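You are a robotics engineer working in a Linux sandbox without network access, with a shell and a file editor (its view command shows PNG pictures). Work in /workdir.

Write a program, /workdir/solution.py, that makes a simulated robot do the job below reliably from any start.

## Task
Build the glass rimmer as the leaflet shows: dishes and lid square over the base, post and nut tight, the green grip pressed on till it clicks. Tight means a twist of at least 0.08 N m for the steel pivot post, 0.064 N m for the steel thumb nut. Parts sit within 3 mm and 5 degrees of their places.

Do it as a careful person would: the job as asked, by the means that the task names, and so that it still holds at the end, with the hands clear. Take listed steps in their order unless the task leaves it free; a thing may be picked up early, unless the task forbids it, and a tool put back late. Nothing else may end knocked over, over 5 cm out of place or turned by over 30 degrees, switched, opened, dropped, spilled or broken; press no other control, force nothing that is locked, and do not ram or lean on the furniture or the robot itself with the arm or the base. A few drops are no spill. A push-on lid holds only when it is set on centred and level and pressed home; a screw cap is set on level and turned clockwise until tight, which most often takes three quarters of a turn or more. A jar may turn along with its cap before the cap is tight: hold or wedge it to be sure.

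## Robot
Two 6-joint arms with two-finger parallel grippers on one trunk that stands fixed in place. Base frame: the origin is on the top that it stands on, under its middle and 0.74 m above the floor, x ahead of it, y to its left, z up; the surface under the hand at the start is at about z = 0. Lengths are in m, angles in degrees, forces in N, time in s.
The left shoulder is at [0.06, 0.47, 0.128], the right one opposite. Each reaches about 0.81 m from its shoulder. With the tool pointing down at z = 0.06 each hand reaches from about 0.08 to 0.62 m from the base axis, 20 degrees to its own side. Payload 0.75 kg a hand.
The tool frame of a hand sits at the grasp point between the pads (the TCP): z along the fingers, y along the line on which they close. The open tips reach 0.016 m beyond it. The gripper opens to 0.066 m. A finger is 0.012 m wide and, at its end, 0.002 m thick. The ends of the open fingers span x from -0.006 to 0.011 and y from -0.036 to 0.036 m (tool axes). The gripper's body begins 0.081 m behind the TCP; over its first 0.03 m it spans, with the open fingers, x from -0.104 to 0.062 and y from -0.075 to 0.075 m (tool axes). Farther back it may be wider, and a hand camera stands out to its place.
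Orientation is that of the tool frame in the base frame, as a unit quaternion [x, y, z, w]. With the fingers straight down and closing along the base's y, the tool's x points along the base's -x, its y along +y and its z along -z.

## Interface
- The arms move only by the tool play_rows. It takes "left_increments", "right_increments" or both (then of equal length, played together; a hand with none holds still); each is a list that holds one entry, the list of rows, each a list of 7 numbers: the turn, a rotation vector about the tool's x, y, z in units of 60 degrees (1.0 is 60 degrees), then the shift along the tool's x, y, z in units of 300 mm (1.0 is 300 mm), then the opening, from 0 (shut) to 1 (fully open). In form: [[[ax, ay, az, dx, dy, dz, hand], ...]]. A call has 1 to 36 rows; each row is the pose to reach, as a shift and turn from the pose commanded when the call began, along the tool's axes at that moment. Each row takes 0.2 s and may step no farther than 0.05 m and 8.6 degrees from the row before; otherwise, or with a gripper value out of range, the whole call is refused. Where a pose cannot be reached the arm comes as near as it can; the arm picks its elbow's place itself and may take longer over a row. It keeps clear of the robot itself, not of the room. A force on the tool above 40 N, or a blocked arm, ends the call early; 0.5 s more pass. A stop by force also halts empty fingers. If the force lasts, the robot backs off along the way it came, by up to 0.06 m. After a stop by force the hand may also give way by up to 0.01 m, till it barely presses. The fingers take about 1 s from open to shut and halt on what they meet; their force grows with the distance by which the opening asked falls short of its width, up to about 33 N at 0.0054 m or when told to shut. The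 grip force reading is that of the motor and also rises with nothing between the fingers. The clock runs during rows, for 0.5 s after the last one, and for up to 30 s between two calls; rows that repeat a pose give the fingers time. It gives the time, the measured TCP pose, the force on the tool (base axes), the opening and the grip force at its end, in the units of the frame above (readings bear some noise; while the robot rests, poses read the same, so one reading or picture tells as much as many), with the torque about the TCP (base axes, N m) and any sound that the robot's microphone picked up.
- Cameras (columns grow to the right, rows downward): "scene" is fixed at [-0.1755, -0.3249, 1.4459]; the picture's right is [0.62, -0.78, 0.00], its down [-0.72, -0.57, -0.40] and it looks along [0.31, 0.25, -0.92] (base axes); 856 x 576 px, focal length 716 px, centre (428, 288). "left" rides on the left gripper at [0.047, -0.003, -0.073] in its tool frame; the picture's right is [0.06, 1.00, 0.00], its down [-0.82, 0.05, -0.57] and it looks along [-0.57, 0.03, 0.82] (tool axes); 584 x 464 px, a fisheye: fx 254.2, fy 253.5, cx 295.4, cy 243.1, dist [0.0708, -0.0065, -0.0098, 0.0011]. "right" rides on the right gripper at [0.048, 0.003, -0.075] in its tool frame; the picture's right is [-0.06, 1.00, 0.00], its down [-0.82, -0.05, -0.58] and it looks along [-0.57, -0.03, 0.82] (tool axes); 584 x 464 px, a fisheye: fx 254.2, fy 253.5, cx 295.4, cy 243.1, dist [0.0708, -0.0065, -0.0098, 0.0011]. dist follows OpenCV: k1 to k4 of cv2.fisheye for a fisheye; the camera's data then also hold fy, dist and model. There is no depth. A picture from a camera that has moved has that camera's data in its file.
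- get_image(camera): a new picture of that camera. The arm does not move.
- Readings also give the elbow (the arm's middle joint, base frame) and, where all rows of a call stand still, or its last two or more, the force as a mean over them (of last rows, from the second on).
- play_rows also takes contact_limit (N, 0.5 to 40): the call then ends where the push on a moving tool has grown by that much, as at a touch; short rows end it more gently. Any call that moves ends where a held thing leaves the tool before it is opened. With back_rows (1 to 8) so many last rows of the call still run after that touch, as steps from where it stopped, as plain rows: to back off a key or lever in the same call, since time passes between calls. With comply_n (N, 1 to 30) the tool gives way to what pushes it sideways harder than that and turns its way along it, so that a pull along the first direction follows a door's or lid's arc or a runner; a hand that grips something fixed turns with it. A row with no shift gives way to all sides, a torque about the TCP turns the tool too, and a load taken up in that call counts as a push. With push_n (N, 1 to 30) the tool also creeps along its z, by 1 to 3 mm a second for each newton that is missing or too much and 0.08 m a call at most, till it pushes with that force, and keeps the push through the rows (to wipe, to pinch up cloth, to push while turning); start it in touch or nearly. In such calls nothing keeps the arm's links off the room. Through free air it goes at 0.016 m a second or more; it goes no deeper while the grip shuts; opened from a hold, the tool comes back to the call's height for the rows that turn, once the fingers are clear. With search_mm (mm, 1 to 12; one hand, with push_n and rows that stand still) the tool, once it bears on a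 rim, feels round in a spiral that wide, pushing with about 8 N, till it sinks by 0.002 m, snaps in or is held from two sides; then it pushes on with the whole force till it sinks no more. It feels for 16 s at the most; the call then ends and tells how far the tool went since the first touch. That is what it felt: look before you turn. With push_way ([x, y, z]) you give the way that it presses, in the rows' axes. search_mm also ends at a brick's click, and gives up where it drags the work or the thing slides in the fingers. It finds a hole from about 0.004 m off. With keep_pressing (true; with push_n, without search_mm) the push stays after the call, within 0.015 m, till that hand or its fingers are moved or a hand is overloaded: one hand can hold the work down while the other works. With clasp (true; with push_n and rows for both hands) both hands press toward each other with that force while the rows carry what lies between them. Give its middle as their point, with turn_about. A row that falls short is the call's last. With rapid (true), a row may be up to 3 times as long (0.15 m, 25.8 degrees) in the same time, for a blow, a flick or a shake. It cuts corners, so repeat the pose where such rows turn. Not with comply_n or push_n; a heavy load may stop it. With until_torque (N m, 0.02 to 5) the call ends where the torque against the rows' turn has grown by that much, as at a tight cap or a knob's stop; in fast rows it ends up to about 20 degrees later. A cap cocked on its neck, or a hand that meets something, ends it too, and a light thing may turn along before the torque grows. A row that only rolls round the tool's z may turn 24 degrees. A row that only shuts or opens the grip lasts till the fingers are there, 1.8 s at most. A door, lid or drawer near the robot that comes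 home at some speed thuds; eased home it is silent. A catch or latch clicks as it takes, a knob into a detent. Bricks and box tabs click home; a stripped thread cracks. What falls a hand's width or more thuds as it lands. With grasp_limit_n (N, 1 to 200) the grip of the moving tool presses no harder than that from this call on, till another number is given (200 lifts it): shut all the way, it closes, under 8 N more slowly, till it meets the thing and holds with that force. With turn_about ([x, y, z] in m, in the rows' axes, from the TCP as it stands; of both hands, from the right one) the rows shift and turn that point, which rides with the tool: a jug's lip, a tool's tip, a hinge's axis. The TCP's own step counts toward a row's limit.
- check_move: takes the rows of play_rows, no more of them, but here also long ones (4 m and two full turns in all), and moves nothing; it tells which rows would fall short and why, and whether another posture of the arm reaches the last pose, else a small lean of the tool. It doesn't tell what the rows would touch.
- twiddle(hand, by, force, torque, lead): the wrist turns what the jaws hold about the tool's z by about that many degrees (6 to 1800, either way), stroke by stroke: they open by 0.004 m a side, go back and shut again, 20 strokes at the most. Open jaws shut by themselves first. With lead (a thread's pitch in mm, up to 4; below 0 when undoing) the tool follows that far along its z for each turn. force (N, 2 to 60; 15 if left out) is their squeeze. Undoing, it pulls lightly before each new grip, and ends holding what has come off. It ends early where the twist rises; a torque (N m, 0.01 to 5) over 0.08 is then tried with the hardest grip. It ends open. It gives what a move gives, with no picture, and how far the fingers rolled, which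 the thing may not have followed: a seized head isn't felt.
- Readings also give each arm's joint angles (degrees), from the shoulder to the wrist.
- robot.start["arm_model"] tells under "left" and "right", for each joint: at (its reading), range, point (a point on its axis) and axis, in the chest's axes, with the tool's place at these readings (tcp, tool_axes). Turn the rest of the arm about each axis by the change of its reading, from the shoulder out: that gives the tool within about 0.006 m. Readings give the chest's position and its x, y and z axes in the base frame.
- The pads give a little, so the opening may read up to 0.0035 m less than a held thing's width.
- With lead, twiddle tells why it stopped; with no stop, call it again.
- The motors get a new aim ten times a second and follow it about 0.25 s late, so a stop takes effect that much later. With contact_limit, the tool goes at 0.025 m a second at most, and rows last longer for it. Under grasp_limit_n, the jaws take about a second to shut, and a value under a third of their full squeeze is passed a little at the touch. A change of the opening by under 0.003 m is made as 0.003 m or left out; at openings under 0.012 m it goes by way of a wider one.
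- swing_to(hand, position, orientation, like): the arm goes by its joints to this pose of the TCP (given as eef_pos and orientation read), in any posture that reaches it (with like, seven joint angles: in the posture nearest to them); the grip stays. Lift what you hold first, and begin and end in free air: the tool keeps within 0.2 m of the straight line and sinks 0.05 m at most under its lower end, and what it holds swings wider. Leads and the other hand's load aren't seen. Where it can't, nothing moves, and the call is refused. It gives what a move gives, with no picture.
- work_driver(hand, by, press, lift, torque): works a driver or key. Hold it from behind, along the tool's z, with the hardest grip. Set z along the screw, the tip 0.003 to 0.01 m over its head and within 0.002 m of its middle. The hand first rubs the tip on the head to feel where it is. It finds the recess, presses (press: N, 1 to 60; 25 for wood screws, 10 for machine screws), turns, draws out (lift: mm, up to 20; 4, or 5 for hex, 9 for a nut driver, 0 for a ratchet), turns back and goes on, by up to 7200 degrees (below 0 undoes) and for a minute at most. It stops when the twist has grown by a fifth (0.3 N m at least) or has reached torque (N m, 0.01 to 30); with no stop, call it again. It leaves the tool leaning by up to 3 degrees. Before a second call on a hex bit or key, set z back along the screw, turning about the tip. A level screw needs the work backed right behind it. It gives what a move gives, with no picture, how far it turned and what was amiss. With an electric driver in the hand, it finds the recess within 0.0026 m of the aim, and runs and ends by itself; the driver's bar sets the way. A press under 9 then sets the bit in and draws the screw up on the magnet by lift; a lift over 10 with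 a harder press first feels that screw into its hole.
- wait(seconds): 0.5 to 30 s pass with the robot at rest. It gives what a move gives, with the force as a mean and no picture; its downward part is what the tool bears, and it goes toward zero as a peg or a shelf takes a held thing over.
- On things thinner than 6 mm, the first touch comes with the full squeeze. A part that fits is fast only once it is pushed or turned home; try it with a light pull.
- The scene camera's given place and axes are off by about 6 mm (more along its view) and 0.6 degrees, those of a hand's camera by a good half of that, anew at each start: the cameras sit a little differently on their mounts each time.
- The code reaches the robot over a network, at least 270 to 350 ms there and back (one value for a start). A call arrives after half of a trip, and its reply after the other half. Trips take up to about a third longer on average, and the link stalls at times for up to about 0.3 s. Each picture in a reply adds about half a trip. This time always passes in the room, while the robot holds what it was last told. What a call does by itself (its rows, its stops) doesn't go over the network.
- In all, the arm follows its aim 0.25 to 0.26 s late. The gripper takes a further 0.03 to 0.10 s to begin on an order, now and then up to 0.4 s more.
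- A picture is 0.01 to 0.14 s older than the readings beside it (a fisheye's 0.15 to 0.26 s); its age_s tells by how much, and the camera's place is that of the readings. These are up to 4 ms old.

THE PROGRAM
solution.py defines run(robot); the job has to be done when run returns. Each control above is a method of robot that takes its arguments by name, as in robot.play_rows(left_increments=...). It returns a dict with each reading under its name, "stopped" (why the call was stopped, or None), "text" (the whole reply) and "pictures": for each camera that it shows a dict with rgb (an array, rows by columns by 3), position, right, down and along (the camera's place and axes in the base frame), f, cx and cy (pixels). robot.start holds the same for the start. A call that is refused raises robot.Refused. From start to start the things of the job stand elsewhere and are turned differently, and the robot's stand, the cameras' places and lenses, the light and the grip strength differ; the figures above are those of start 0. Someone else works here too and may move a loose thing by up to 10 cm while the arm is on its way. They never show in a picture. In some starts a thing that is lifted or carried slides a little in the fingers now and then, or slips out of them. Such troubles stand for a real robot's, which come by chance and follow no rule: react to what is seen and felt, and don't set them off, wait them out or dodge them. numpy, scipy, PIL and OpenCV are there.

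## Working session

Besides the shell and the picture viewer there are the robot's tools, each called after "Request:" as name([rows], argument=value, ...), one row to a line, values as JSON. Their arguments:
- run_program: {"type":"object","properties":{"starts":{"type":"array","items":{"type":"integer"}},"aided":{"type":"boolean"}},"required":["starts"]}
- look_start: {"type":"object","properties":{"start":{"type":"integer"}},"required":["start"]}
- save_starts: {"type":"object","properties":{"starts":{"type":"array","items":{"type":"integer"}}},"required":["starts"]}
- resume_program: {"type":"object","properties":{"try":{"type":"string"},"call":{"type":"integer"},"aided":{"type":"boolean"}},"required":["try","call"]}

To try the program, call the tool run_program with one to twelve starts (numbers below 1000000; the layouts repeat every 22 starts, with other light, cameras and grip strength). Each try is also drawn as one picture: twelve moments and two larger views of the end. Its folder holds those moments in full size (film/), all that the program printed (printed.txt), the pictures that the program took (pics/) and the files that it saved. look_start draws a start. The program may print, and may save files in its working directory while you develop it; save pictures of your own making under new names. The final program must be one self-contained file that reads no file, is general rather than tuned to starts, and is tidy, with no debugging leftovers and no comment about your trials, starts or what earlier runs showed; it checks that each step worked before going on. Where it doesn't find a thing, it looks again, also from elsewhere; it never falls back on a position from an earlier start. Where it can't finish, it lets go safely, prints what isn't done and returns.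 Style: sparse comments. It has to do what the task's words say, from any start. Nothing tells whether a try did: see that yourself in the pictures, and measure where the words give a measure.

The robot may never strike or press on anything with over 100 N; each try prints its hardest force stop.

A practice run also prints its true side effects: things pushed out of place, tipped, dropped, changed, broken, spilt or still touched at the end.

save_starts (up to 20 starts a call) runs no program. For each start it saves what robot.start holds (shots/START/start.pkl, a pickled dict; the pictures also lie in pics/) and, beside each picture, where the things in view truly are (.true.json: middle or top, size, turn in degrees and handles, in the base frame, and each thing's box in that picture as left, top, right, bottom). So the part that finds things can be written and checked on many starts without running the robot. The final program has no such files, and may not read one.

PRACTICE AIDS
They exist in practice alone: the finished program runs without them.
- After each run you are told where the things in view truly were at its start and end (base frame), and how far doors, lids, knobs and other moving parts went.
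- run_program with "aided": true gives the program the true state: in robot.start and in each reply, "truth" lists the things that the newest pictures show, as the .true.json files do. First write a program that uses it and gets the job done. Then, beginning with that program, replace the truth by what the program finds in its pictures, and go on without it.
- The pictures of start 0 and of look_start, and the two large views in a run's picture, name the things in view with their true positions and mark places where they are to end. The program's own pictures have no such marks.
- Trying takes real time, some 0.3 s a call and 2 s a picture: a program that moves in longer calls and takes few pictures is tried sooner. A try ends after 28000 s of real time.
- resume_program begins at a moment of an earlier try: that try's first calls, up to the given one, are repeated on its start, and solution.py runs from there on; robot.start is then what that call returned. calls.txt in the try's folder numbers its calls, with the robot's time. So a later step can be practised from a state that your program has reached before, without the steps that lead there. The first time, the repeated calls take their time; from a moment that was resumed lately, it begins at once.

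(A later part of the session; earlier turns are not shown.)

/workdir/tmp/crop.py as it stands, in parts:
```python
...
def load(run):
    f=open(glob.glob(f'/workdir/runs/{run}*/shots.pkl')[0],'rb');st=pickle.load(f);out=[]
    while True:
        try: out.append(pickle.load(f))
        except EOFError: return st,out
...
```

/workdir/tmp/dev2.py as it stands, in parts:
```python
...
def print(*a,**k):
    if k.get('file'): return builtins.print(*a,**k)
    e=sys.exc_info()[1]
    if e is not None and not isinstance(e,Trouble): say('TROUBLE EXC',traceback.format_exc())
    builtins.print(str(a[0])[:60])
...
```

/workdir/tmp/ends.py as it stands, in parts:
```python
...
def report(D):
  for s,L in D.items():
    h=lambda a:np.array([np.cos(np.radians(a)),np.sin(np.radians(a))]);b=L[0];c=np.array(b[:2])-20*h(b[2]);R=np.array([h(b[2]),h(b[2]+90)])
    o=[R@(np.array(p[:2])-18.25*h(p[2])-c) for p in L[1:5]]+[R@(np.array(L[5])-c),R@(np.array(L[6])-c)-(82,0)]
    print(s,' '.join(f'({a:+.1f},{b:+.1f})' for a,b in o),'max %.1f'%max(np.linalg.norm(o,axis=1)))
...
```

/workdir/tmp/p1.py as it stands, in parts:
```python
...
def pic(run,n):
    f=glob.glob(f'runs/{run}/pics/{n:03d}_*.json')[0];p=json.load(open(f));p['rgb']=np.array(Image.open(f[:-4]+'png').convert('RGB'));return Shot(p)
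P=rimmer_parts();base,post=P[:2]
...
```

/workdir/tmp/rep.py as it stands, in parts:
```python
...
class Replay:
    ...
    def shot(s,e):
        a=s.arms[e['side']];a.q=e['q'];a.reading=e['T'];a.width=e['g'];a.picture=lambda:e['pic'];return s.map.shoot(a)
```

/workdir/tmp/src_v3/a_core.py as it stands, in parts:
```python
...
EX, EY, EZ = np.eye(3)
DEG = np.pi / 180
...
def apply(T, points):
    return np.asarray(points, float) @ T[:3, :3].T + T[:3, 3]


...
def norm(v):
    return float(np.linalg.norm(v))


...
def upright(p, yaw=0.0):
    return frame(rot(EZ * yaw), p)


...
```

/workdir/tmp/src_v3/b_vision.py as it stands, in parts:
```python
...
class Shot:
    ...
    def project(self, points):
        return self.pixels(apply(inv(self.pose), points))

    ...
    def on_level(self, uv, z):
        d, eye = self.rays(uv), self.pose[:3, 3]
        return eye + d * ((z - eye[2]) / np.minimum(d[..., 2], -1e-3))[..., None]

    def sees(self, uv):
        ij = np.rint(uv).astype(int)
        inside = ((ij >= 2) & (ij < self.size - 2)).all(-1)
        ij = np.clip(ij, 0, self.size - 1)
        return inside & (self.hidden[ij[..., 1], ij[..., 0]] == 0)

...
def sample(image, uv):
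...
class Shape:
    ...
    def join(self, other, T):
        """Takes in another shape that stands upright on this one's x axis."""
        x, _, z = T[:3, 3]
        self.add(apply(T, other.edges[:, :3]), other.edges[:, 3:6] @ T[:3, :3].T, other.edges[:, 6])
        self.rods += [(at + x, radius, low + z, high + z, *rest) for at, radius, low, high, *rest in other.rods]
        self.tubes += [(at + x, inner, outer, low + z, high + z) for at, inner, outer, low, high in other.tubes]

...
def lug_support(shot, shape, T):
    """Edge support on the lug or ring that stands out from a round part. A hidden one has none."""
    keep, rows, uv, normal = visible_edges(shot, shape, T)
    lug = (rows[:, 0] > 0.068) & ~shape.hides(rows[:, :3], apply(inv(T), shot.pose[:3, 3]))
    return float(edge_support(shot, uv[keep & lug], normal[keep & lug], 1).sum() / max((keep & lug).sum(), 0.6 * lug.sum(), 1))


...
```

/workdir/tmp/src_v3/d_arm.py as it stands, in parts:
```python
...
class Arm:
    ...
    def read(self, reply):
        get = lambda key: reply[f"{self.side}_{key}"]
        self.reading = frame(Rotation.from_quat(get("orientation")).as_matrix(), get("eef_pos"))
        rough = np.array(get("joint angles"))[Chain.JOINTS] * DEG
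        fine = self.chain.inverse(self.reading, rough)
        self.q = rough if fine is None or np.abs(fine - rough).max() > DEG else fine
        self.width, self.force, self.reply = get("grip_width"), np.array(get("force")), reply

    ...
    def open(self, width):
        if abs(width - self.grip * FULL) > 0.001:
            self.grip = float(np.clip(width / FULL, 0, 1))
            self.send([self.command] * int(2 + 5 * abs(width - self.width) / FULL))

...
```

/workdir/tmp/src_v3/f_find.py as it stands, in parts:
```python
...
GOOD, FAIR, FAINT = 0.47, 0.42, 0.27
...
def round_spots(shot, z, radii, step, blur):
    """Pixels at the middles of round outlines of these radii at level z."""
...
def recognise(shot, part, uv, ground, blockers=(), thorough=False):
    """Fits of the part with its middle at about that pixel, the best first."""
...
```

Request:
run_program(starts=[244,245,246,247,248,249,250,251,252,253,254,255], aided=false)

```text
start 244: the program ran to its end; ended at 3277 s after 1027 calls; force stops 0; side effects: none; picture: runs/059_start244/film.png
truly, at the start (base frame, m): black rimmer base middle [0.256, 0.028, 0.013], turned -145.0 degrees; yellow sponge ring middle [0.444, -0.455, 0.018], turned 89.0 degrees; white salt dish middle [0.227, -0.261, 0.02], turned -127.0 degrees; brass spacer middle [0.373, 0.257, 0.015], turned -28.0 degrees; pink sugar dish middle [0.426, 0.385, 0.02], turned -90.0 degrees; brass spacer middle [0.389, 0.194, 0.015], turned 93.0 degrees; red spice dish middle [0.275, 0.357, 0.02], turned 87.0 degrees; brass spacer middle [0.187, 0.219, 0.012], turned -85.0 degrees; black rimmer lid middle [0.445, -0.285, 0.022], turned -177.0 degrees; steel pivot post middle [0.297, -0.444, 0.062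], turned 177.0 degrees; steel thumb nut middle [0.448, 0.233, 0.018], turned 180.0 degrees; green lid grip middle [0.247, -0.449, 0.019], turned -18.0 degrees; left rimmer board middle [0.348, 0.328, 0.005], turned -90.0 degrees; right rimmer board middle [0.343, -0.352, 0.011], turned -93.0 degrees; rimmer leaflet middle [0.616, 0.383, 0.133], turned -90.0 degrees
truly, at the end (base frame, m): black rimmer base middle [0.262, 0.001, 0.013], turned -175.0 degrees; white salt dish middle [0.263, 0.002, 0.037], turned -175.0 degrees; brass spacer middle [0.373, 0.257, 0.015], turned -28.0 degrees; pink sugar dish middle [0.263, 0.001, 0.059], turned -176.0 degrees; brass spacer middle [0.2, -0.003, 0.042], turned 18.0 degrees; red spice dish middle [0.275, 0.357, 0.02], turned 87.0 degrees; brass spacer middle [0.2, -0.004, 0.064], turned -67.0 degrees; black rimmer lid middle [0.445, -0.285, 0.022], turned -177.0 degrees; steel pivot post middle [0.2, -0.004, 0.061], turned 177.0 degrees; steel thumb nut middle [0.448, 0.233, 0.018], turned 180.0 degrees; green lid grip middle [0.247, -0.449, 0.019], turned -18.0 degrees; right rimmer board middle [0.343, -0.352, 0.011], turned -93.0 degrees; left rimmer board middle [0.348, 0.328, 0.005], turned -90.0 degrees; rimmer leaflet middle [0.616, 0.383, 0.133], turned -90.0 degrees
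Trouble: the red dish is nowhere to be seen.
Trouble: the red dish is nowhere to be seen.
Trouble: the red dish is nowhere to be seen.
Trouble: the red dish is nowhere to be seen.
Trouble: the red dish is nowhere to be seen.
Trouble: the red dish can't be made out.
Trouble: the red dish is nowhere to be seen.
Trouble: the red dish is nowhere to be seen.
Not done: red dish, brass spacer, black lid, steel nut, green grip, squaring the dishes and the lid

start 245: the program ran to its end; ended at 1678 s after 938 calls; force stops 0; side effects: none; picture: runs/059_start245/film.png
truly, at the start (base frame, m): black rimmer base middle [0.266, 0.019, 0.013], turned -103.0 degrees; yellow sponge ring middle [0.411, -0.42, 0.018], turned -71.0 degrees; white salt dish middle [0.194, -0.287, 0.021], turned 18.0 degrees; brass spacer middle [0.198, 0.187, 0.015], turned -20.0 degrees; pink sugar dish middle [0.426, 0.385, 0.02], turned -90.0 degrees; brass spacer middle [0.369, 0.19, 0.015], turned -79.0 degrees; red spice dish middle [0.274, 0.369, 0.02], turned 180.0 degrees; brass spacer middle [0.248, 0.199, 0.015], turned 86.0 degrees; black rimmer lid middle [0.486, -0.231, 0.022], turned 122.0 degrees; steel pivot post middle [0.312, -0.443, 0.062], turned -177.0 degrees; steel thumb nut middle [0.448, 0.233, 0.018], turned 180.0 degrees; green lid grip middle [0.258, -0.466, 0.019], turned 63.0 degrees; left rimmer board middle [0.348, 0.328, 0.005], turned -90.0 degrees; right rimmer board middle [0.347, -0.346, 0.011], turned -87.0 degrees; rimmer leaflet middle [0.616, 0.383, 0.133], turned -90.0 degrees
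truly, at the end (base frame, m): black rimmer base middle [0.249, 0.0, 0.013], turned 172.0 degrees; white salt dish middle [0.25, 0.0, 0.037], turned 172.0 degrees; brass spacer middle [0.187, 0.008, 0.042], turned -86.0 degrees; pink sugar dish middle [0.25, 0.0, 0.059], turned 172.0 degrees; brass spacer middle [0.187, 0.008, 0.086], turned -173.0 degrees; red spice dish middle [0.249, -0.001, 0.081], turned 172.0 degrees; brass spacer middle [0.187, 0.009, 0.064], turned -99.0 degrees; black rimmer lid middle [0.25, -0.001, 0.105], turned 172.0 degrees; steel pivot post middle [0.187, 0.009, 0.061], turned -175.0 degrees; steel thumb nut middle [0.187, 0.009, 0.109], turned 23.0 degrees; green lid grip middle [0.268, -0.004, 0.118], turned 62.0 degrees; left rimmer board middle [0.348, 0.328, 0.005], turned -90.0 degrees; right rimmer board middle [0.346, -0.346, 0.011], turned -87.0 degrees; rimmer leaflet middle [0.616, 0.383, 0.133], turned -90.0 degrees
The rimmer is built.

start 246: the program ran to its end; ended at 2043 s after 1101 calls; force stops 0; side effects: none; picture: runs/059_start246/film.png
truly, at the start (base frame, m): black rimmer base middle [0.227, 0.005, 0.013], turned -7.0 degrees; yellow sponge ring middle [0.404, -0.458, 0.018], turned -2.0 degrees; white salt dish middle [0.231, -0.275, 0.02], turned 148.0 degrees; brass spacer middle [0.287, 0.313, 0.015], turned 121.0 degrees; pink sugar dish middle [0.408, 0.387, 0.02], turned -86.0 degrees; brass spacer middle [0.288, 0.204, 0.015], turned -43.0 degrees; red spice dish middle [0.227, 0.444, 0.02], turned -136.0 degrees; brass spacer middle [0.182, 0.196, 0.013], turned 59.0 degrees; black rimmer lid middle [0.457, -0.272, 0.022], turned -29.0 degrees; steel pivot post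 middle [0.293, -0.448, 0.062], turned -178.0 degrees; steel thumb nut middle [0.401, 0.227, 0.018], turned -41.0 degrees; green lid grip middle [0.518, -0.441, 0.01], turned 141.0 degrees; left rimmer board middle [0.334, 0.325, 0.005], turned -86.0 degrees; rimmer leaflet middle [0.616, 0.383, 0.133], turned -90.0 degrees; right rimmer board middle [0.33, -0.352, 0.011], turned -88.0 degrees
truly, at the end (base frame, m): black rimmer base middle [0.244, 0.001, 0.013], turned 164.0 degrees; white salt dish middle [0.245, 0.0, 0.037], turned 164.0 degrees; pink sugar dish middle [0.245, 0.0, 0.059], turned 163.0 degrees; red spice dish middle [0.245, 0.001, 0.081], turned 164.0 degrees; brass spacer middle [0.184, 0.018, 0.042], turned 29.0 degrees; black rimmer lid middle [0.245, 0.0, 0.105], turned 163.0 degrees; steel pivot post middle [0.184, 0.018, 0.061], turned 174.0 degrees; steel thumb nut middle [0.184, 0.018, 0.109], turned 156.0 degrees; green lid grip middle [0.262, -0.005, 0.118], turned -121.0 degrees; left rimmer board middle [0.333, 0.325, 0.005], turned -86.0 degrees; right rimmer board middle [0.33, -0.352, 0.011], turned -88.0 degrees; rimmer leaflet middle [0.616, 0.383, 0.133], turned -90.0 degrees
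Trouble: the black base isn't where it was.
Trouble: the left arm stopped: stopped in row 7 (left hand): the held thing left the tool; the commanded pose is now the measured one.
Trouble: the left arm stopped: stopped in row 10 (left hand): the held thing left the tool; the commanded pose is now the measured one.
The rimmer is built.

start 247: the program ran to its end; ended at 1905 s after 1009 calls; force stops 0; side effects: none; picture: runs/059_start247/film.png
truly, at the start (base frame, m): black rimmer base middle [0.207, 0.002, 0.013], turned 35.0 degrees; yellow sponge ring middle [0.494, -0.463, 0.018], turned 142.0 degrees; white salt dish middle [0.244, -0.259, 0.02], turned 143.0 degrees; brass spacer middle [0.368, 0.263, 0.015], turned -92.0 degrees; pink sugar dish middle [0.426, 0.385, 0.02], turned -90.0 degrees; brass spacer middle [0.265, 0.211, 0.015], turned -69.0 degrees; red spice dish middle [0.27, 0.385, 0.02], turned -90.0 degrees; brass spacer middle [0.187, 0.226, 0.012], turned 72.0 degrees; black rimmer lid middle [0.499, -0.22, 0.022], turned 109.0 degrees; steel pivot post middle [0.327, -0.423, 0.062], turned 174.0 degrees; steel thumb nut middle [0.425, 0.24, 0.018], turned -30.0 degrees; green lid grip middle [0.24, -0.441, 0.019], turned 92.0 degrees; left rimmer board middle [0.348, 0.328, 0.005], turned -90.0 degrees; rimmer leaflet middle [0.616, 0.383, 0.133], turned -90.0 degrees; right rimmer board middle [0.377, -0.333, 0.011], turned -96.0 degrees
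truly, at the end (base frame, m): black rimmer base middle [0.242, 0.002, 0.013], turned 168.0 degrees; white salt dish middle [0.243, 0.002, 0.037], turned 168.0 degrees; brass spacer middle [0.181, 0.015, 0.042], turned 157.0 degrees; pink sugar dish middle [0.243, 0.001, 0.059], turned 167.0 degrees; brass spacer middle [0.181, 0.016, 0.086], turned -153.0 degrees; red spice dish middle [0.242, 0.002, 0.081], turned 168.0 degrees; brass spacer middle [0.181, 0.015, 0.064], turned 71.0 degrees; black rimmer lid middle [0.243, 0.001, 0.105], turned 167.0 degrees; steel pivot post middle [0.181, 0.015, 0.061], turned -84.0 degrees; steel thumb nut middle [0.181, 0.015, 0.109], turned -138.0 degrees; green lid grip middle [0.261, -0.003, 0.118], turned 74.0 degrees; left rimmer board middle [0.348, 0.328, 0.005], turned -90.0 degrees; right rimmer board middle [0.376, -0.333, 0.011], turned -96.0 degrees; rimmer leaflet middle [0.616, 0.383, 0.133], turned -90.0 degrees
Trouble: the left arm stopped: stopped in row 8 (left hand): the held thing left the tool; the commanded pose is now the measured one.
Trouble: the left arm stopped: stopped in row 2 (left hand): the held thing left the tool; the commanded pose is now the measured one.
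The rimmer is built.

start 248: the program ran to its end; ended at 1844 s after 980 calls; force stops 0; side effects: none; picture: runs/059_start248/film.png
truly, at the start (base frame, m): black rimmer base middle [0.208, -0.01, 0.013], turned -30.0 degrees; yellow sponge ring middle [0.458, -0.414, 0.018], turned 88.0 degrees; white salt dish middle [0.209, -0.275, 0.02], turned 94.0 degrees; brass spacer middle [0.212, 0.243, 0.015], turned 97.0 degrees; pink sugar dish middle [0.413, 0.383, 0.02], turned -90.0 degrees; brass spacer middle [0.282, 0.277, 0.015], turned 161.0 degrees; red spice dish middle [0.251, 0.471, 0.02], turned 85.0 degrees; brass spacer middle [0.378, 0.183, 0.015], turned -53.0 degrees; black rimmer lid middle [0.457, -0.25, 0.022], turned 79.0 degrees; steel pivot post middle [0.301, -0.47, 0.062], turned 176.0 degrees; steel thumb nut middle [0.405, 0.26, 0.018], turned -15.0 degrees; green lid grip middle [0.37, -0.445, 0.019], turned -98.0 degrees; left rimmer board middle [0.334, 0.326, 0.005], turned -90.0 degrees; rimmer leaflet middle [0.612, 0.385, 0.133], turned -87.0 degrees; right rimmer board middle [0.347, -0.378, 0.011], turned -94.0 degrees
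truly, at the end (base frame, m): black rimmer base middle [0.235, 0.003, 0.013], turned 178.0 degrees; white salt dish middle [0.236, 0.004, 0.037], turned 179.0 degrees; brass spacer middle [0.173, 0.005, 0.086], turned 155.0 degrees; pink sugar dish middle [0.236, 0.004, 0.059], turned 179.0 degrees; brass spacer middle [0.172, 0.005, 0.064], turned -35.0 degrees; red spice dish middle [0.236, 0.004, 0.081], turned 179.0 degrees; brass spacer middle [0.172, 0.005, 0.042], turned 106.0 degrees; black rimmer lid middle [0.236, 0.003, 0.105], turned 178.0 degrees; steel pivot post middle [0.172, 0.005, 0.061], turned 173.0 degrees; steel thumb nut middle [0.172, 0.005, 0.109], turned 134.0 degrees; green lid grip middle [0.254, 0.002, 0.118], turned 131.0 degrees; left rimmer board middle [0.334, 0.326, 0.005], turned -90.0 degrees; right rimmer board middle [0.347, -0.378, 0.011], turned -94.0 degrees; rimmer leaflet middle [0.612, 0.385, 0.133], turned -87.0 degrees
The rimmer is built.

start 249: the program ran to its end; ended at 1658 s after 866 calls; force stops 0; side effects: none; picture: runs/059_start249/film.png
truly, at the start (base frame, m): black rimmer base middle [0.281, 0.005, 0.013], turned 83.0 degrees; yellow sponge ring middle [0.509, -0.457, 0.018], turned -162.0 degrees; white salt dish middle [0.231, -0.269, 0.02], turned -93.0 degrees; brass spacer middle [0.189, 0.219, 0.015], turned 118.0 degrees; pink sugar dish middle [0.407, 0.414, 0.02], turned -91.0 degrees; brass spacer middle [0.291, 0.315, 0.015], turned 179.0 degrees; red spice dish middle [0.259, 0.47, 0.02], turned 75.0 degrees; brass spacer middle [0.37, 0.226, 0.015], turned -88.0 degrees; black rimmer lid middle [0.39, -0.249, 0.022], turned 95.0 degrees; steel pivot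 post middle [0.326, -0.444, 0.062], turned 176.0 degrees; steel thumb nut middle [0.451, 0.25, 0.018], turned 71.0 degrees; green lid grip middle [0.361, -0.406, 0.019], turned -179.0 degrees; left rimmer board middle [0.328, 0.36, 0.005], turned -91.0 degrees; rimmer leaflet middle [0.611, 0.37, 0.133], turned -89.0 degrees; right rimmer board middle [0.372, -0.352, 0.011], turned -94.0 degrees
truly, at the end (base frame, m): black rimmer base middle [0.244, 0.007, 0.013], turned 166.0 degrees; white salt dish middle [0.245, 0.007, 0.037], turned 166.0 degrees; brass spacer middle [0.183, 0.023, 0.086], turned 162.0 degrees; pink sugar dish middle [0.245, 0.007, 0.059], turned 166.0 degrees; brass spacer middle [0.184, 0.023, 0.042], turned -166.0 degrees; red spice dish middle [0.245, 0.007, 0.081], turned 166.0 degrees; brass spacer middle [0.183, 0.023, 0.064], turned 60.0 degrees; black rimmer lid middle [0.245, 0.007, 0.105], turned 166.0 degrees; steel pivot post middle [0.183, 0.023, 0.061], turned 25.0 degrees; steel thumb nut middle [0.183, 0.023, 0.109], turned 153.0 degrees; green lid grip middle [0.262, 0.003, 0.118], turned 26.0 degrees; left rimmer board middle [0.328, 0.36, 0.005], turned -91.0 degrees; right rimmer board middle [0.372, -0.352, 0.011], turned -94.0 degrees; rimmer leaflet middle [0.611, 0.37, 0.133], turned -89.0 degrees
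The rimmer is built.

start 250: the program ran to its end; ended at 1765 s after 968 calls; force stops 0; side effects: none; picture: runs/059_start250/film.png
truly, at the start (base frame, m): black rimmer base middle [0.224, -0.002, 0.013], turned 2.0 degrees; yellow sponge ring middle [0.467, -0.462, 0.018], turned 169.0 degrees; white salt dish middle [0.154, -0.304, 0.017], turned 138.0 degrees; brass spacer middle [0.38, 0.265, 0.015], turned 62.0 degrees; pink sugar dish middle [0.415, 0.381, 0.02], turned -92.0 degrees; brass spacer middle [0.197, 0.189, 0.015], turned -132.0 degrees; red spice dish middle [0.242, 0.446, 0.02], turned 84.0 degrees; brass spacer middle [0.267, 0.188, 0.015], turned 7.0 degrees; black rimmer lid middle [0.362, -0.243, 0.022], turned -45.0 degrees; steel pivot post middle [0.31, -0.463, 0.062], turned -175.0 degrees; steel thumb nut middle [0.32, 0.189, 0.018], turned 110.0 degrees; green lid grip middle [0.235, -0.47, 0.019], turned -175.0 degrees; left rimmer board middle [0.334, 0.328, 0.005], turned -92.0 degrees; right rimmer board middle [0.341, -0.365, 0.011], turned -85.0 degrees; rimmer leaflet middle [0.616, 0.383, 0.133], turned -90.0 degrees
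truly, at the end (base frame, m): black rimmer base middle [0.231, -0.01, 0.013], turned 162.0 degrees; white salt dish middle [0.233, -0.011, 0.037], turned 162.0 degrees; brass spacer middle [0.172, 0.009, 0.042], turned -153.0 degrees; pink sugar dish middle [0.233, -0.01, 0.059], turned 162.0 degrees; brass spacer middle [0.172, 0.009, 0.064], turned 143.0 degrees; red spice dish middle [0.233, -0.009, 0.081], turned 163.0 degrees; brass spacer middle [0.172, 0.009, 0.086], turned 173.0 degrees; black rimmer lid middle [0.232, -0.01, 0.105], turned 162.0 degrees; steel pivot post middle [0.172, 0.009, 0.061], turned -87.0 degrees; steel thumb nut middle [0.172, 0.009, 0.109], turned -48.0 degrees; green lid grip middle [0.25, -0.016, 0.118], turned 174.0 degrees; right rimmer board middle [0.34, -0.365, 0.011], turned -85.0 degrees; left rimmer board middle [0.334, 0.328, 0.005], turned -92.0 degrees; rimmer leaflet middle [0.616, 0.383, 0.133], turned -90.0 degrees
The rimmer is built.

start 251: the program ran to its end; ended at 1732 s after 919 calls; force stops 0; side effects: none; picture: runs/059_start251/film.png
truly, at the start (base frame, m): black rimmer base middle [0.315, 0.041, 0.013], turned -100.0 degrees; yellow sponge ring middle [0.472, -0.456, 0.018], turned 0.0 degrees; white salt dish middle [0.203, -0.315, 0.02], turned 102.0 degrees; brass spacer middle [0.318, 0.286, 0.015], turned 113.0 degrees; pink sugar dish middle [0.426, 0.403, 0.02], turned -90.0 degrees; brass spacer middle [0.314, 0.21, 0.015], turned -103.0 degrees; red spice dish middle [0.27, 0.404, 0.02], turned -90.0 degrees; brass spacer middle [0.189, 0.191, 0.011], turned 170.0 degrees; black rimmer lid middle [0.515, -0.26, 0.021], turned -127.0 degrees; steel pivot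 post middle [0.306, -0.442, 0.062], turned 179.0 degrees; steel thumb nut middle [0.403, 0.26, 0.018], turned -152.0 degrees; green lid grip middle [0.384, -0.449, 0.019], turned -89.0 degrees; left rimmer board middle [0.348, 0.347, 0.005], turned -90.0 degrees; right rimmer board middle [0.347, -0.348, 0.011], turned -91.0 degrees; rimmer leaflet middle [0.616, 0.383, 0.133], turned -90.0 degrees
truly, at the end (base frame, m): black rimmer base middle [0.249, 0.003, 0.013], turned 167.0 degrees; white salt dish middle [0.249, 0.003, 0.037], turned 167.0 degrees; brass spacer middle [0.188, 0.017, 0.042], turned 13.0 degrees; pink sugar dish middle [0.25, 0.002, 0.059], turned 166.0 degrees; brass spacer middle [0.188, 0.017, 0.086], turned 62.0 degrees; red spice dish middle [0.25, 0.003, 0.081], turned 168.0 degrees; brass spacer middle [0.188, 0.018, 0.064], turned -78.0 degrees; black rimmer lid middle [0.25, 0.003, 0.105], turned 167.0 degrees; steel pivot post middle [0.188, 0.017, 0.061], turned 107.0 degrees; steel thumb nut middle [0.188, 0.017, 0.109], turned -17.0 degrees; green lid grip middle [0.267, -0.001, 0.118], turned 130.0 degrees; left rimmer board middle [0.354, 0.342, 0.005], turned -89.0 degrees; right rimmer board middle [0.347, -0.348, 0.011], turned -91.0 degrees; rimmer leaflet middle [0.616, 0.383, 0.133], turned -90.0 degrees
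Trouble: the red dish isn't where it was.
The rimmer is built.

start 252: the program ran to its end; ended at 2012 s after 1008 calls; force stops 0; side effects: none; picture: runs/059_start252/film.png
truly, at the start (base frame, m): black rimmer base middle [0.285, -0.008, 0.013], turned -63.0 degrees; yellow sponge ring middle [0.508, -0.421, 0.018], turned 109.0 degrees; white salt dish middle [0.105, -0.265, 0.011], turned 94.0 degrees; brass spacer middle [0.291, 0.186, 0.015], turned 142.0 degrees; pink sugar dish middle [0.418, 0.382, 0.02], turned 81.0 degrees; brass spacer middle [0.297, 0.264, 0.015], turned -119.0 degrees; red spice dish middle [0.27, 0.385, 0.02], turned -90.0 degrees; brass spacer middle [0.238, 0.233, 0.015], turned 180.0 degrees; black rimmer lid middle [0.469, -0.224, 0.022], turned 112.0 degrees; steel pivot post middle [0.323, -0.422, 0.062], turned -179.0 degrees; steel thumb nut middle [0.383, 0.221, 0.018], turned 108.0 degrees; green lid grip middle [0.185, -0.453, 0.014], turned -89.0 degrees; left rimmer board middle [0.348, 0.328, 0.005], turned -90.0 degrees; rimmer leaflet middle [0.616, 0.383, 0.133], turned -90.0 degrees; right rimmer board middle [0.361, -0.327, 0.011], turned -89.0 degrees
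truly, at the end (base frame, m): black rimmer base middle [0.251, -0.002, 0.013], turned 167.0 degrees; white salt dish middle [0.253, -0.002, 0.037], turned 168.0 degrees; brass spacer middle [0.19, 0.012, 0.064], turned -58.0 degrees; pink sugar dish middle [0.253, -0.003, 0.059], turned 167.0 degrees; brass spacer middle [0.191, 0.011, 0.042], turned 149.0 degrees; red spice dish middle [0.253, -0.003, 0.081], turned 167.0 degrees; brass spacer middle [0.191, 0.011, 0.086], turned 97.0 degrees; black rimmer lid middle [0.253, -0.002, 0.105], turned 167.0 degrees; steel pivot post middle [0.19, 0.012, 0.061], turned 39.0 degrees; steel thumb nut middle [0.191, 0.012, 0.109], turned -55.0 degrees; green lid grip middle [0.271, -0.006, 0.118], turned -59.0 degrees; left rimmer board middle [0.352, 0.328, 0.005], turned -90.0 degrees; right rimmer board middle [0.365, -0.323, 0.011], turned -90.0 degrees; rimmer leaflet middle [0.616, 0.383, 0.133], turned -90.0 degrees
The rimmer is built.

start 253: the program ran to its end; ended at 1743 s after 990 calls; force stops 0; side effects: none; picture: runs/059_start253/film.png
truly, at the start (base frame, m): black rimmer base middle [0.216, -0.021, 0.013], turned 55.0 degrees; yellow sponge ring middle [0.43, -0.471, 0.018], turned 173.0 degrees; white salt dish middle [0.239, -0.328, 0.02], turned 80.0 degrees; brass spacer middle [0.182, 0.185, 0.011], turned -137.0 degrees; pink sugar dish middle [0.426, 0.385, 0.02], turned -90.0 degrees; brass spacer middle [0.291, 0.253, 0.015], turned -40.0 degrees; red spice dish middle [0.275, 0.452, 0.02], turned -93.0 degrees; brass spacer middle [0.283, 0.194, 0.015], turned 169.0 degrees; black rimmer lid middle [0.461, -0.345, 0.022], turned -4.0 degrees; steel pivot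 post middle [0.316, -0.46, 0.062], turned 173.0 degrees; steel thumb nut middle [0.467, 0.222, 0.018], turned -76.0 degrees; green lid grip middle [0.218, -0.458, 0.019], turned -109.0 degrees; left rimmer board middle [0.348, 0.328, 0.005], turned -90.0 degrees; right rimmer board middle [0.367, -0.37, 0.011], turned -97.0 degrees; rimmer leaflet middle [0.616, 0.383, 0.133], turned -90.0 degrees
truly, at the end (base frame, m): black rimmer base middle [0.247, -0.003, 0.013], turned 167.0 degrees; white salt dish middle [0.248, -0.004, 0.037], turned 167.0 degrees; brass spacer middle [0.186, 0.011, 0.042], turned -149.0 degrees; pink sugar dish middle [0.248, -0.004, 0.059], turned 167.0 degrees; brass spacer middle [0.187, 0.011, 0.064], turned -140.0 degrees; red spice dish middle [0.249, -0.003, 0.081], turned 168.0 degrees; brass spacer middle [0.187, 0.011, 0.086], turned 82.0 degrees; black rimmer lid middle [0.248, -0.003, 0.105], turned 167.0 degrees; steel pivot post middle [0.186, 0.011, 0.061], turned 143.0 degrees; steel thumb nut middle [0.186, 0.011, 0.109], turned 121.0 degrees; green lid grip middle [0.266, -0.007, 0.118], turned -117.0 degrees; left rimmer board middle [0.342, 0.331, 0.005], turned -91.0 degrees; right rimmer board middle [0.368, -0.371, 0.011], turned -97.0 degrees; rimmer leaflet middle [0.616, 0.383, 0.133], turned -90.0 degrees
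The rimmer is built.

start 254: the program ran to its end; ended at 1645 s after 903 calls; force stops 0; side effects: none; picture: runs/059_start254/film.png
truly, at the start (base frame, m): black rimmer base middle [0.247, 0.029, 0.013], turned 126.0 degrees; yellow sponge ring middle [0.448, -0.456, 0.018], turned 44.0 degrees; white salt dish middle [0.202, -0.287, 0.021], turned -45.0 degrees; brass spacer middle [0.395, 0.262, 0.015], turned -159.0 degrees; pink sugar dish middle [0.426, 0.385, 0.02], turned -90.0 degrees; brass spacer middle [0.485, 0.243, 0.015], turned 159.0 degrees; red spice dish middle [0.275, 0.357, 0.02], turned 101.0 degrees; brass spacer middle [0.33, 0.188, 0.015], turned 11.0 degrees; black rimmer lid middle [0.435, -0.225, 0.022], turned 165.0 degrees; steel pivot post middle [0.315, -0.447, 0.062], turned -179.0 degrees; steel thumb nut middle [0.397, 0.212, 0.018], turned 0.0 degrees; green lid grip middle [0.203, -0.444, 0.019], turned 152.0 degrees; left rimmer board middle [0.348, 0.328, 0.005], turned -90.0 degrees; rimmer leaflet middle [0.616, 0.383, 0.133], turned -90.0 degrees; right rimmer board middle [0.353, -0.351, 0.011], turned -89.0 degrees
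truly, at the end (base frame, m): black rimmer base middle [0.241, -0.006, 0.013], turned 169.0 degrees; white salt dish middle [0.242, -0.007, 0.037], turned 168.0 degrees; brass spacer middle [0.179, 0.006, 0.064], turned 103.0 degrees; pink sugar dish middle [0.242, -0.005, 0.059], turned 169.0 degrees; brass spacer middle [0.18, 0.006, 0.042], turned -53.0 degrees; red spice dish middle [0.242, -0.005, 0.081], turned 170.0 degrees; brass spacer middle [0.179, 0.006, 0.086], turned 176.0 degrees; black rimmer lid middle [0.241, -0.006, 0.105], turned 170.0 degrees; steel pivot post middle [0.179, 0.006, 0.061], turned 118.0 degrees; steel thumb nut middle [0.179, 0.006, 0.109], turned 155.0 degrees; green lid grip middle [0.259, -0.009, 0.118], turned 125.0 degrees; right rimmer board middle [0.352, -0.351, 0.011], turned -89.0 degrees; left rimmer board middle [0.353, 0.329, 0.005], turned -91.0 degrees; rimmer leaflet middle [0.616, 0.383, 0.133], turned -90.0 degrees
Trouble: the left arm stopped: stopped in row 2 (left hand): the held thing left the tool; the commanded pose is now the measured one.
The rimmer is built.

start 255: the program ran to its end; ended at 1921 s after 1017 calls; force stops 0; side effects: none; picture: runs/059_start255/film.png
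truly, at the start (base frame, m): black rimmer base middle [0.264, 0.031, 0.013], turned -106.0 degrees; yellow sponge ring middle [0.476, -0.45, 0.018], turned 32.0 degrees; white salt dish middle [0.132, -0.295, 0.016], turned -177.0 degrees; brass spacer middle [0.359, 0.19, 0.015], turned 30.0 degrees; pink sugar dish middle [0.426, 0.385, 0.02], turned -90.0 degrees; brass spacer middle [0.331, 0.26, 0.015], turned 28.0 degrees; red spice dish middle [0.263, 0.444, 0.02], turned 175.0 degrees; brass spacer middle [0.188, 0.189, 0.012], turned -144.0 degrees; black rimmer lid middle [0.397, -0.232, 0.022], turned -17.0 degrees; steel pivot post middle [0.307, -0.433, 0.062], turned -177.0 degrees; steel thumb nut middle [0.27, 0.185, 0.018], turned 17.0 degrees; green lid grip middle [0.359, -0.455, 0.019], turned -8.0 degrees; left rimmer board middle [0.348, 0.328, 0.005], turned -90.0 degrees; right rimmer board middle [0.341, -0.336, 0.011], turned -87.0 degrees; rimmer leaflet middle [0.616, 0.383, 0.133], turned -90.0 degrees
truly, at the end (base frame, m): black rimmer base middle [0.244, 0.0, 0.013], turned 174.0 degrees; white salt dish middle [0.246, 0.0, 0.037], turned 174.0 degrees; brass spacer middle [0.183, 0.006, 0.042], turned -57.0 degrees; pink sugar dish middle [0.246, 0.0, 0.059], turned 173.0 degrees; brass spacer middle [0.183, 0.007, 0.086], turned -173.0 degrees; red spice dish middle [0.246, 0.001, 0.081], turned 175.0 degrees; brass spacer middle [0.183, 0.007, 0.064], turned -14.0 degrees; black rimmer lid middle [0.245, 0.0, 0.105], turned 174.0 degrees; steel pivot post middle [0.182, 0.007, 0.061], turned 170.0 degrees; steel thumb nut middle [0.182, 0.007, 0.109], turned -175.0 degrees; green lid grip middle [0.263, -0.002, 0.118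], turned -145.0 degrees; right rimmer board middle [0.341, -0.336, 0.011], turned -87.0 degrees; left rimmer board middle [0.348, 0.328, 0.005], turned -90.0 degrees; rimmer leaflet middle [0.616, 0.383, 0.133], turned -90.0 degrees
Trouble: the left arm stopped: stopped in row 8 (left hand): the held thing left the tool; the commanded pose is now the measured one.
Trouble: the brass spacer isn't where it was.
Trouble: the left arm stopped: stopped in row 1 (left hand): the held thing left the tool; the commanded pose is now the measured one.
The rimmer is built.
```

```bash
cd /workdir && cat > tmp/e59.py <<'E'
from ends import report
report({245:[(249,0,172),(250,0,172),(250,0,172),(249,-1,172),(250,-1,172),(268,-4),(187,9)],
246:[(244,1,164),(245,0,164),(245,0,163),(245,1,164),(245,0,163),(262,-5),(184,18)],
247:[(242,2,168),(243,2,168),(243,1,167),(242,2,168),(243,1,167),(261,-3),(181,15)],
248:[(235,3,178),(236,4,179),(236,4,179),(236,4,179),(236,3,178),(254,2),(172,5)],
249:[(244,7,166),(245,7,166),(245,7,166),(245,7,166),(245,7,166),(262,3),(183,23)],
250:[(231,-10,162),(233,-11,162),(233,-10,162),(233,-9,163),(232,-10,162),(250,-16),(172,9)],
251:[(249,3,167),(249,3,167),(250,2,166),(250,3,168),(250,3,167),(267,-1),(188,17)],
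252:[(251,-2,167),(253,-2,168),(253,-3,167),(253,-3,167),(253,-2,167),(271,-6),(190,12)],
253:[(247,-3,167),(248,-4,167),(248,-4,167),(249,-3,168),(248,-3,167),(266,-7),(186,11)],
254:[(241,-6,169),(242,-7,168),(242,-5,169),(242,-5,170),(241,-6,170),(259,-9),(179,6)],
255:[(244,0,174),(246,0,174),(246,0,173),(246,1,175),(245,0,174),(263,-2),(182,7)]})
E
python tmp/e59.py; cat > tmp/p7.py <<'E'
exec(open('/workdir/tmp/p1.py').read().split("if __na"+"me__")[0])
red=P[7];R='059_start244';FAIR0=FAIR;k=0
T0=upright((.274,.339,.009),87*DEG)
for f in sorted(glob.glob(f'runs/{R}/pics/*left.json'),key=lambda f:int(f.split('/')[-1].split('_')[0])):
    n=int(f.split('/')[-1].split('_')[0]);shot=pic(R,n);uv0=shot.project(apply(T0,red.middle))
    if not shot.sees(uv0) or norm((shot.pose-T0)[:2,3])>.25: continue
    k+=1
    if k>30: break
    spots=[s for s in round_spots(shot,.026,(.052,.056,.06),.002,.002) if norm(s-uv0)<45]
    for uv in spots[:1]:
        flat=upright(shot.on_level(uv,.03)-EZ*.022);u=shot.project(apply(flat,red.core));u=u[shot.sees(u)]
        r,g,b=np.median(sample(shot.rgb,u),axis=0)+4.;usual=np.median(shot.rgb[::8,::8].mean(2)[shot.hidden[::8,::8]==0])+4
        fits=recognise(shot,red,uv,.008)
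        print(n,f'col {np.log(r/g):.2f} {np.log(g/b):.2f} {(r+g+b)/3/usual:.2f}',[(round(float(f.score),2),round(f.seen,2),bool(f.sure),round(lug_support(shot,red.shape,f.pose),2)) for f in fits])
    if not spots: print(n,'no spot')
E
python tmp/p7.py
```

```text
245 (+0.8,-0.1) (+0.8,-0.1) (+1.6,+1.0) (+0.6,+0.9) (+0.6,+1.3) (+0.6,-0.3) max 1.9
246 (+0.5,+0.7) (+0.5,+1.0) (+0.8,-0.3) (+0.5,+1.0) (+1.0,+0.8) (+0.4,+0.2) max 1.3
247 (+0.8,-0.2) (+0.6,+1.1) (+1.7,-0.0) (+0.6,+1.1) (+0.4,+0.9) (+0.4,-0.0) max 1.7
248 (+0.8,-1.4) (+0.8,-1.4) (+0.8,-1.4) (+0.8,-0.0) (+1.0,+0.3) (+1.0,+0.2) max 1.6
249 (+0.8,-0.2) (+0.8,-0.2) (+0.8,-0.2) (+0.8,-0.2) (+1.6,-0.5) (+1.1,-0.8) max 1.6
250 (-0.5,+0.3) (-0.2,-0.6) (+0.2,-1.9) (+0.8,-0.3) (+0.1,-0.2) (-0.0,+0.2) max 1.9
251 (+1.8,+0.0) (+0.6,+1.1) (+0.8,-0.5) (+0.8,-0.2) (+1.6,-0.2) (+0.6,+0.1) max 1.8
252 (-0.2,-0.8) (-0.4,+0.5) (-0.4,+0.5) (-0.2,-0.4) (-0.4,-0.6) (+0.6,+0.1) max 0.8
253 (+0.6,+0.7) (+0.6,+0.7) (-0.2,-0.8) (+0.8,-0.2) (+0.6,-0.4) (+0.6,+0.1) max 0.9
254 (+0.6,+1.1) (+1.0,-1.2) (+1.0,-1.5) (+1.8,-0.3) (+1.8,-0.5) (+1.2,+0.1) max 1.8
255 (-0.2,-0.2) (-0.2,+0.1) (-0.1,-1.5) (+0.8,-0.1) (+0.9,+0.0) (+0.4,-0.5) max 1.5
0 col 0.91 0.03 0.74 [(0.57, 1.0, True, 0.48)]
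55 col 1.03 0.07 0.72 [(0.37, 1.0, False, 0.18)]
58 col 0.48 0.06 1.11 []
60 col 0.62 0.07 1.12 []
63 col 0.56 0.05 1.37 []
67 col 0.88 0.06 0.96 [(0.52, 1.0, True, 0.55)]
393 col 0.85 0.09 0.58 []
396 col 0.02 -0.05 0.34 []
398 col 0.05 -0.02 0.35 []
405 col 0.00 0.08 0.41 []
407 no spot
409 col 0.16 0.00 0.53 []
444 col 0.75 0.07 1.25 []
446 col 0.54 0.10 1.16 []
448 col 0.69 0.11 0.96 []
451 col 0.50 0.11 1.25 []
453 col 0.65 0.09 1.40 []
485 col 0.89 0.18 0.59 []
488 col 0.82 0.11 0.76 []
492 col 0.93 0.09 0.73 [(0.41, 1.0, False, 0.55)]
494 col 0.92 0.05 0.77 []
497 col 0.86 0.14 0.77 []
499 col 0.82 0.17 0.86 []
501 col 0.60 0.13 1.06 []
527 col 0.55 0.04 1.41 []
529 col 0.64 0.03 1.09 []
532 col 0.57 0.06 1.23 []
535 col 0.49 0.04 1.01 []
538 col 0.63 0.06 1.06 []
541 col 0.88 0.07 0.80 [(0.52, 1.0, True, 0.54)]
```

```bash
cd /workdir && python - <<'E'
import cv2,numpy as np
ims=[cv2.imread(f'runs/059_start244/pics/{n:03d}_left.png') for n in (58,67,448,492,529,541)]
cv2.imwrite('tmp/a.png',np.vstack([np.hstack(ims[:3]),np.hstack(ims[3:])]))
import glob,json
F=sorted(glob.glob('/workdir/runs/059_start244/pics/*left.json'),key=lambda f:int(f.split('/')[-1].split('_')[0]))
print(' | '.join(f"{f.split('/')[-1][:-10]} "+','.join(f'{v*100:.0f}' for v in json.load(open(f))['position']) for f in F))
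E
```

```text
000 32,20,29 | 044 22,6,25 | 047 22,-3,15 | 049 21,10,22 | 052 32,11,15 | 055 12,17,24 | 058 36,32,26 | 060 33,28,25 | 063 38,32,25 | 067 30,18,25 | 070 33,2,19 | 075 22,5,18 | 079 28,11,16 | 082 27,11,13 | 084 27,11,11 | 128 30,1,16 | 393 34,19,14 | 396 38,14,15 | 398 38,14,12 | 405 38,15,10 | 407 38,15,10 | 409 38,15,12 | 412 15,-1,22 | 420 15,-1,21 | 428 15,-1,19 | 431 15,-1,19 | 434 15,-1,13 | 437 15,-1,12 | 441 37,39,19 | 444 43,27,15 | 446 43,27,12 | 448 43,27,10 | 451 43,27,10 | 453 43,27,13 | 457 15,-1,22 | 465 15,-1,21 | 472 15,-1,19 | 475 15,-1,14 | 479 15,-1,14 | 485 14,21,15 | 488 25,22,15 | 492 11,21,14 | 494 12,22,11 | 497 12,22,9 | 499 13,22,9 | 501 13,22,12 | 504 19,-1,23 | 510 18,-1,22 | 515 18,-1,20 | 518 18,-1,17 | 521 18,-1,16 | 527 27,34,19 | 529 33,35,19 | 532 39,32,25 | 535 36,32,26 | 538 33,28,25 | 541 30,18,25 | 543 33,35,19 | 545 27,34,20 | 547 38,32,25 | 550 36,32,26 | 553 33,28,25 | 556 30,18,25 | 559 12,17,24 | 561 26,12,26 | 564 22,5,25 | 566 37,9,26 | 591 40,34,24 | 594 34,32,24 | 596 35,26,23 | 598 27,34,20 | 601 31,39,19 | 603 40,34,23 | 605 34,32,24 | 607 35,26,23 | 609 28,34,19 | 612 31,38,19 | 615 40,34,23 | 617 34,32,24 | 619 35,26,23 | 622 31,21,23 | 625 14,15,22 | 627 23,12,24 | 629 23,3,23 | 632 37,6,23 | 656 37,31,25 | 659 39,32,26 | 661 33,30,25 | 664 31,18,26 | 667 33,35,19 | 669 28,34,20 | 671 37,30,25 | 674 39,31,26 | 676 33,30,25 | 679 30,18,26 | 681 33,35,19 | 683 28,34,20 | 685 37,30,25 | 689 39,31,26 | 691 33,30,25 | 694 31,18,25 | 697 12,20,24 | 699 27,32,22 | 701 37,35,18 | 704 37,30,25 | 707 39,31,26 | 710 33,30,25 | 713 31,18,25 | 716 12,20,24 | 718 28,10,26 | 720 22,8,25 | 722 38,11,26 | 762 22,6,23 | 764 13,17,22 | 766 36,32,24 | 768 33,28,23 | 770 39,32,23 | 774 31,18,23 | 776 33,35,19 | 778 28,34,20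 | 780 39,32,23 | 783 37,33,24 | 785 33,28,23 | 787 28,34,20 | 789 33,36,19 | 792 39,32,23 | 795 37,33,24 | 797 34,28,23 | 801 31,18,23 | 804 12,17,22 | 806 26,12,24 | 808 22,6,23 | 810 37,9,24 | 835 40,34,25 | 837 34,32,25 | 839 35,26,25 | 841 28,34,19 | 844 31,38,19 | 846 40,34,25 | 848 34,32,26 | 850 35,26,25 | 852 28,34,19 | 855 31,39,19 | 858 40,34,25 | 860 34,32,26 | 862 35,26,25 | 865 31,21,26 | 868 14,15,24 | 870 23,13,26 | 872 23,3,25 | 874 37,6,25 | 897 37,30,23 | 900 39,32,24 | 902 33,30,23 | 905 31,18,23 | 907 33,35,19 | 909 28,34,20 | 911 37,30,23 | 914 39,32,24 | 917 33,30,23 | 920 31,18,24 | 922 34,35,19 | 924 28,34,20 | 926 37,30,23 | 929 39,32,24 | 931 33,30,23 | 934 31,18,24 | 937 12,20,22 | 939 26,32,22 | 941 37,35,19 | 944 37,30,23 | 947 39,32,24 | 949 31,18,23 | 953 33,30,23 | 955 12,20,22 | 957 27,32,22 | 959 37,35,18 | 979 22,8,23 | 981 12,20,22 | 983 39,32,24 | 986 33,30,23 | 988 37,30,23 | 991 31,18,24 | 994 37,30,23 | 997 39,32,24 | 999 33,30,23 | 1002 31,18,24 | 1005 12,20,22 | 1007 28,10,24 | 1009 22,8,23 | 1011 38,11,24 | 1033 39,32,25 | 1036 37,33,26 | 1038 33,28,25 | 1041 31,18,26 | 1043 33,35,19 | 1045 27,34,20 | 1047 39,32,25 | 1050 37,33,26 | 1052 34,28,25 | 1055 30,18,25 | 1058 33,35,19 | 1060 28,34,20 | 1062 39,32,25 | 1065 37,32,26 | 1067 34,28,25 | 1070 31,18,26 | 1073 12,17,24 | 1075 26,12,26 | 1077 22,5,25 | 1079 37,9,25
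```

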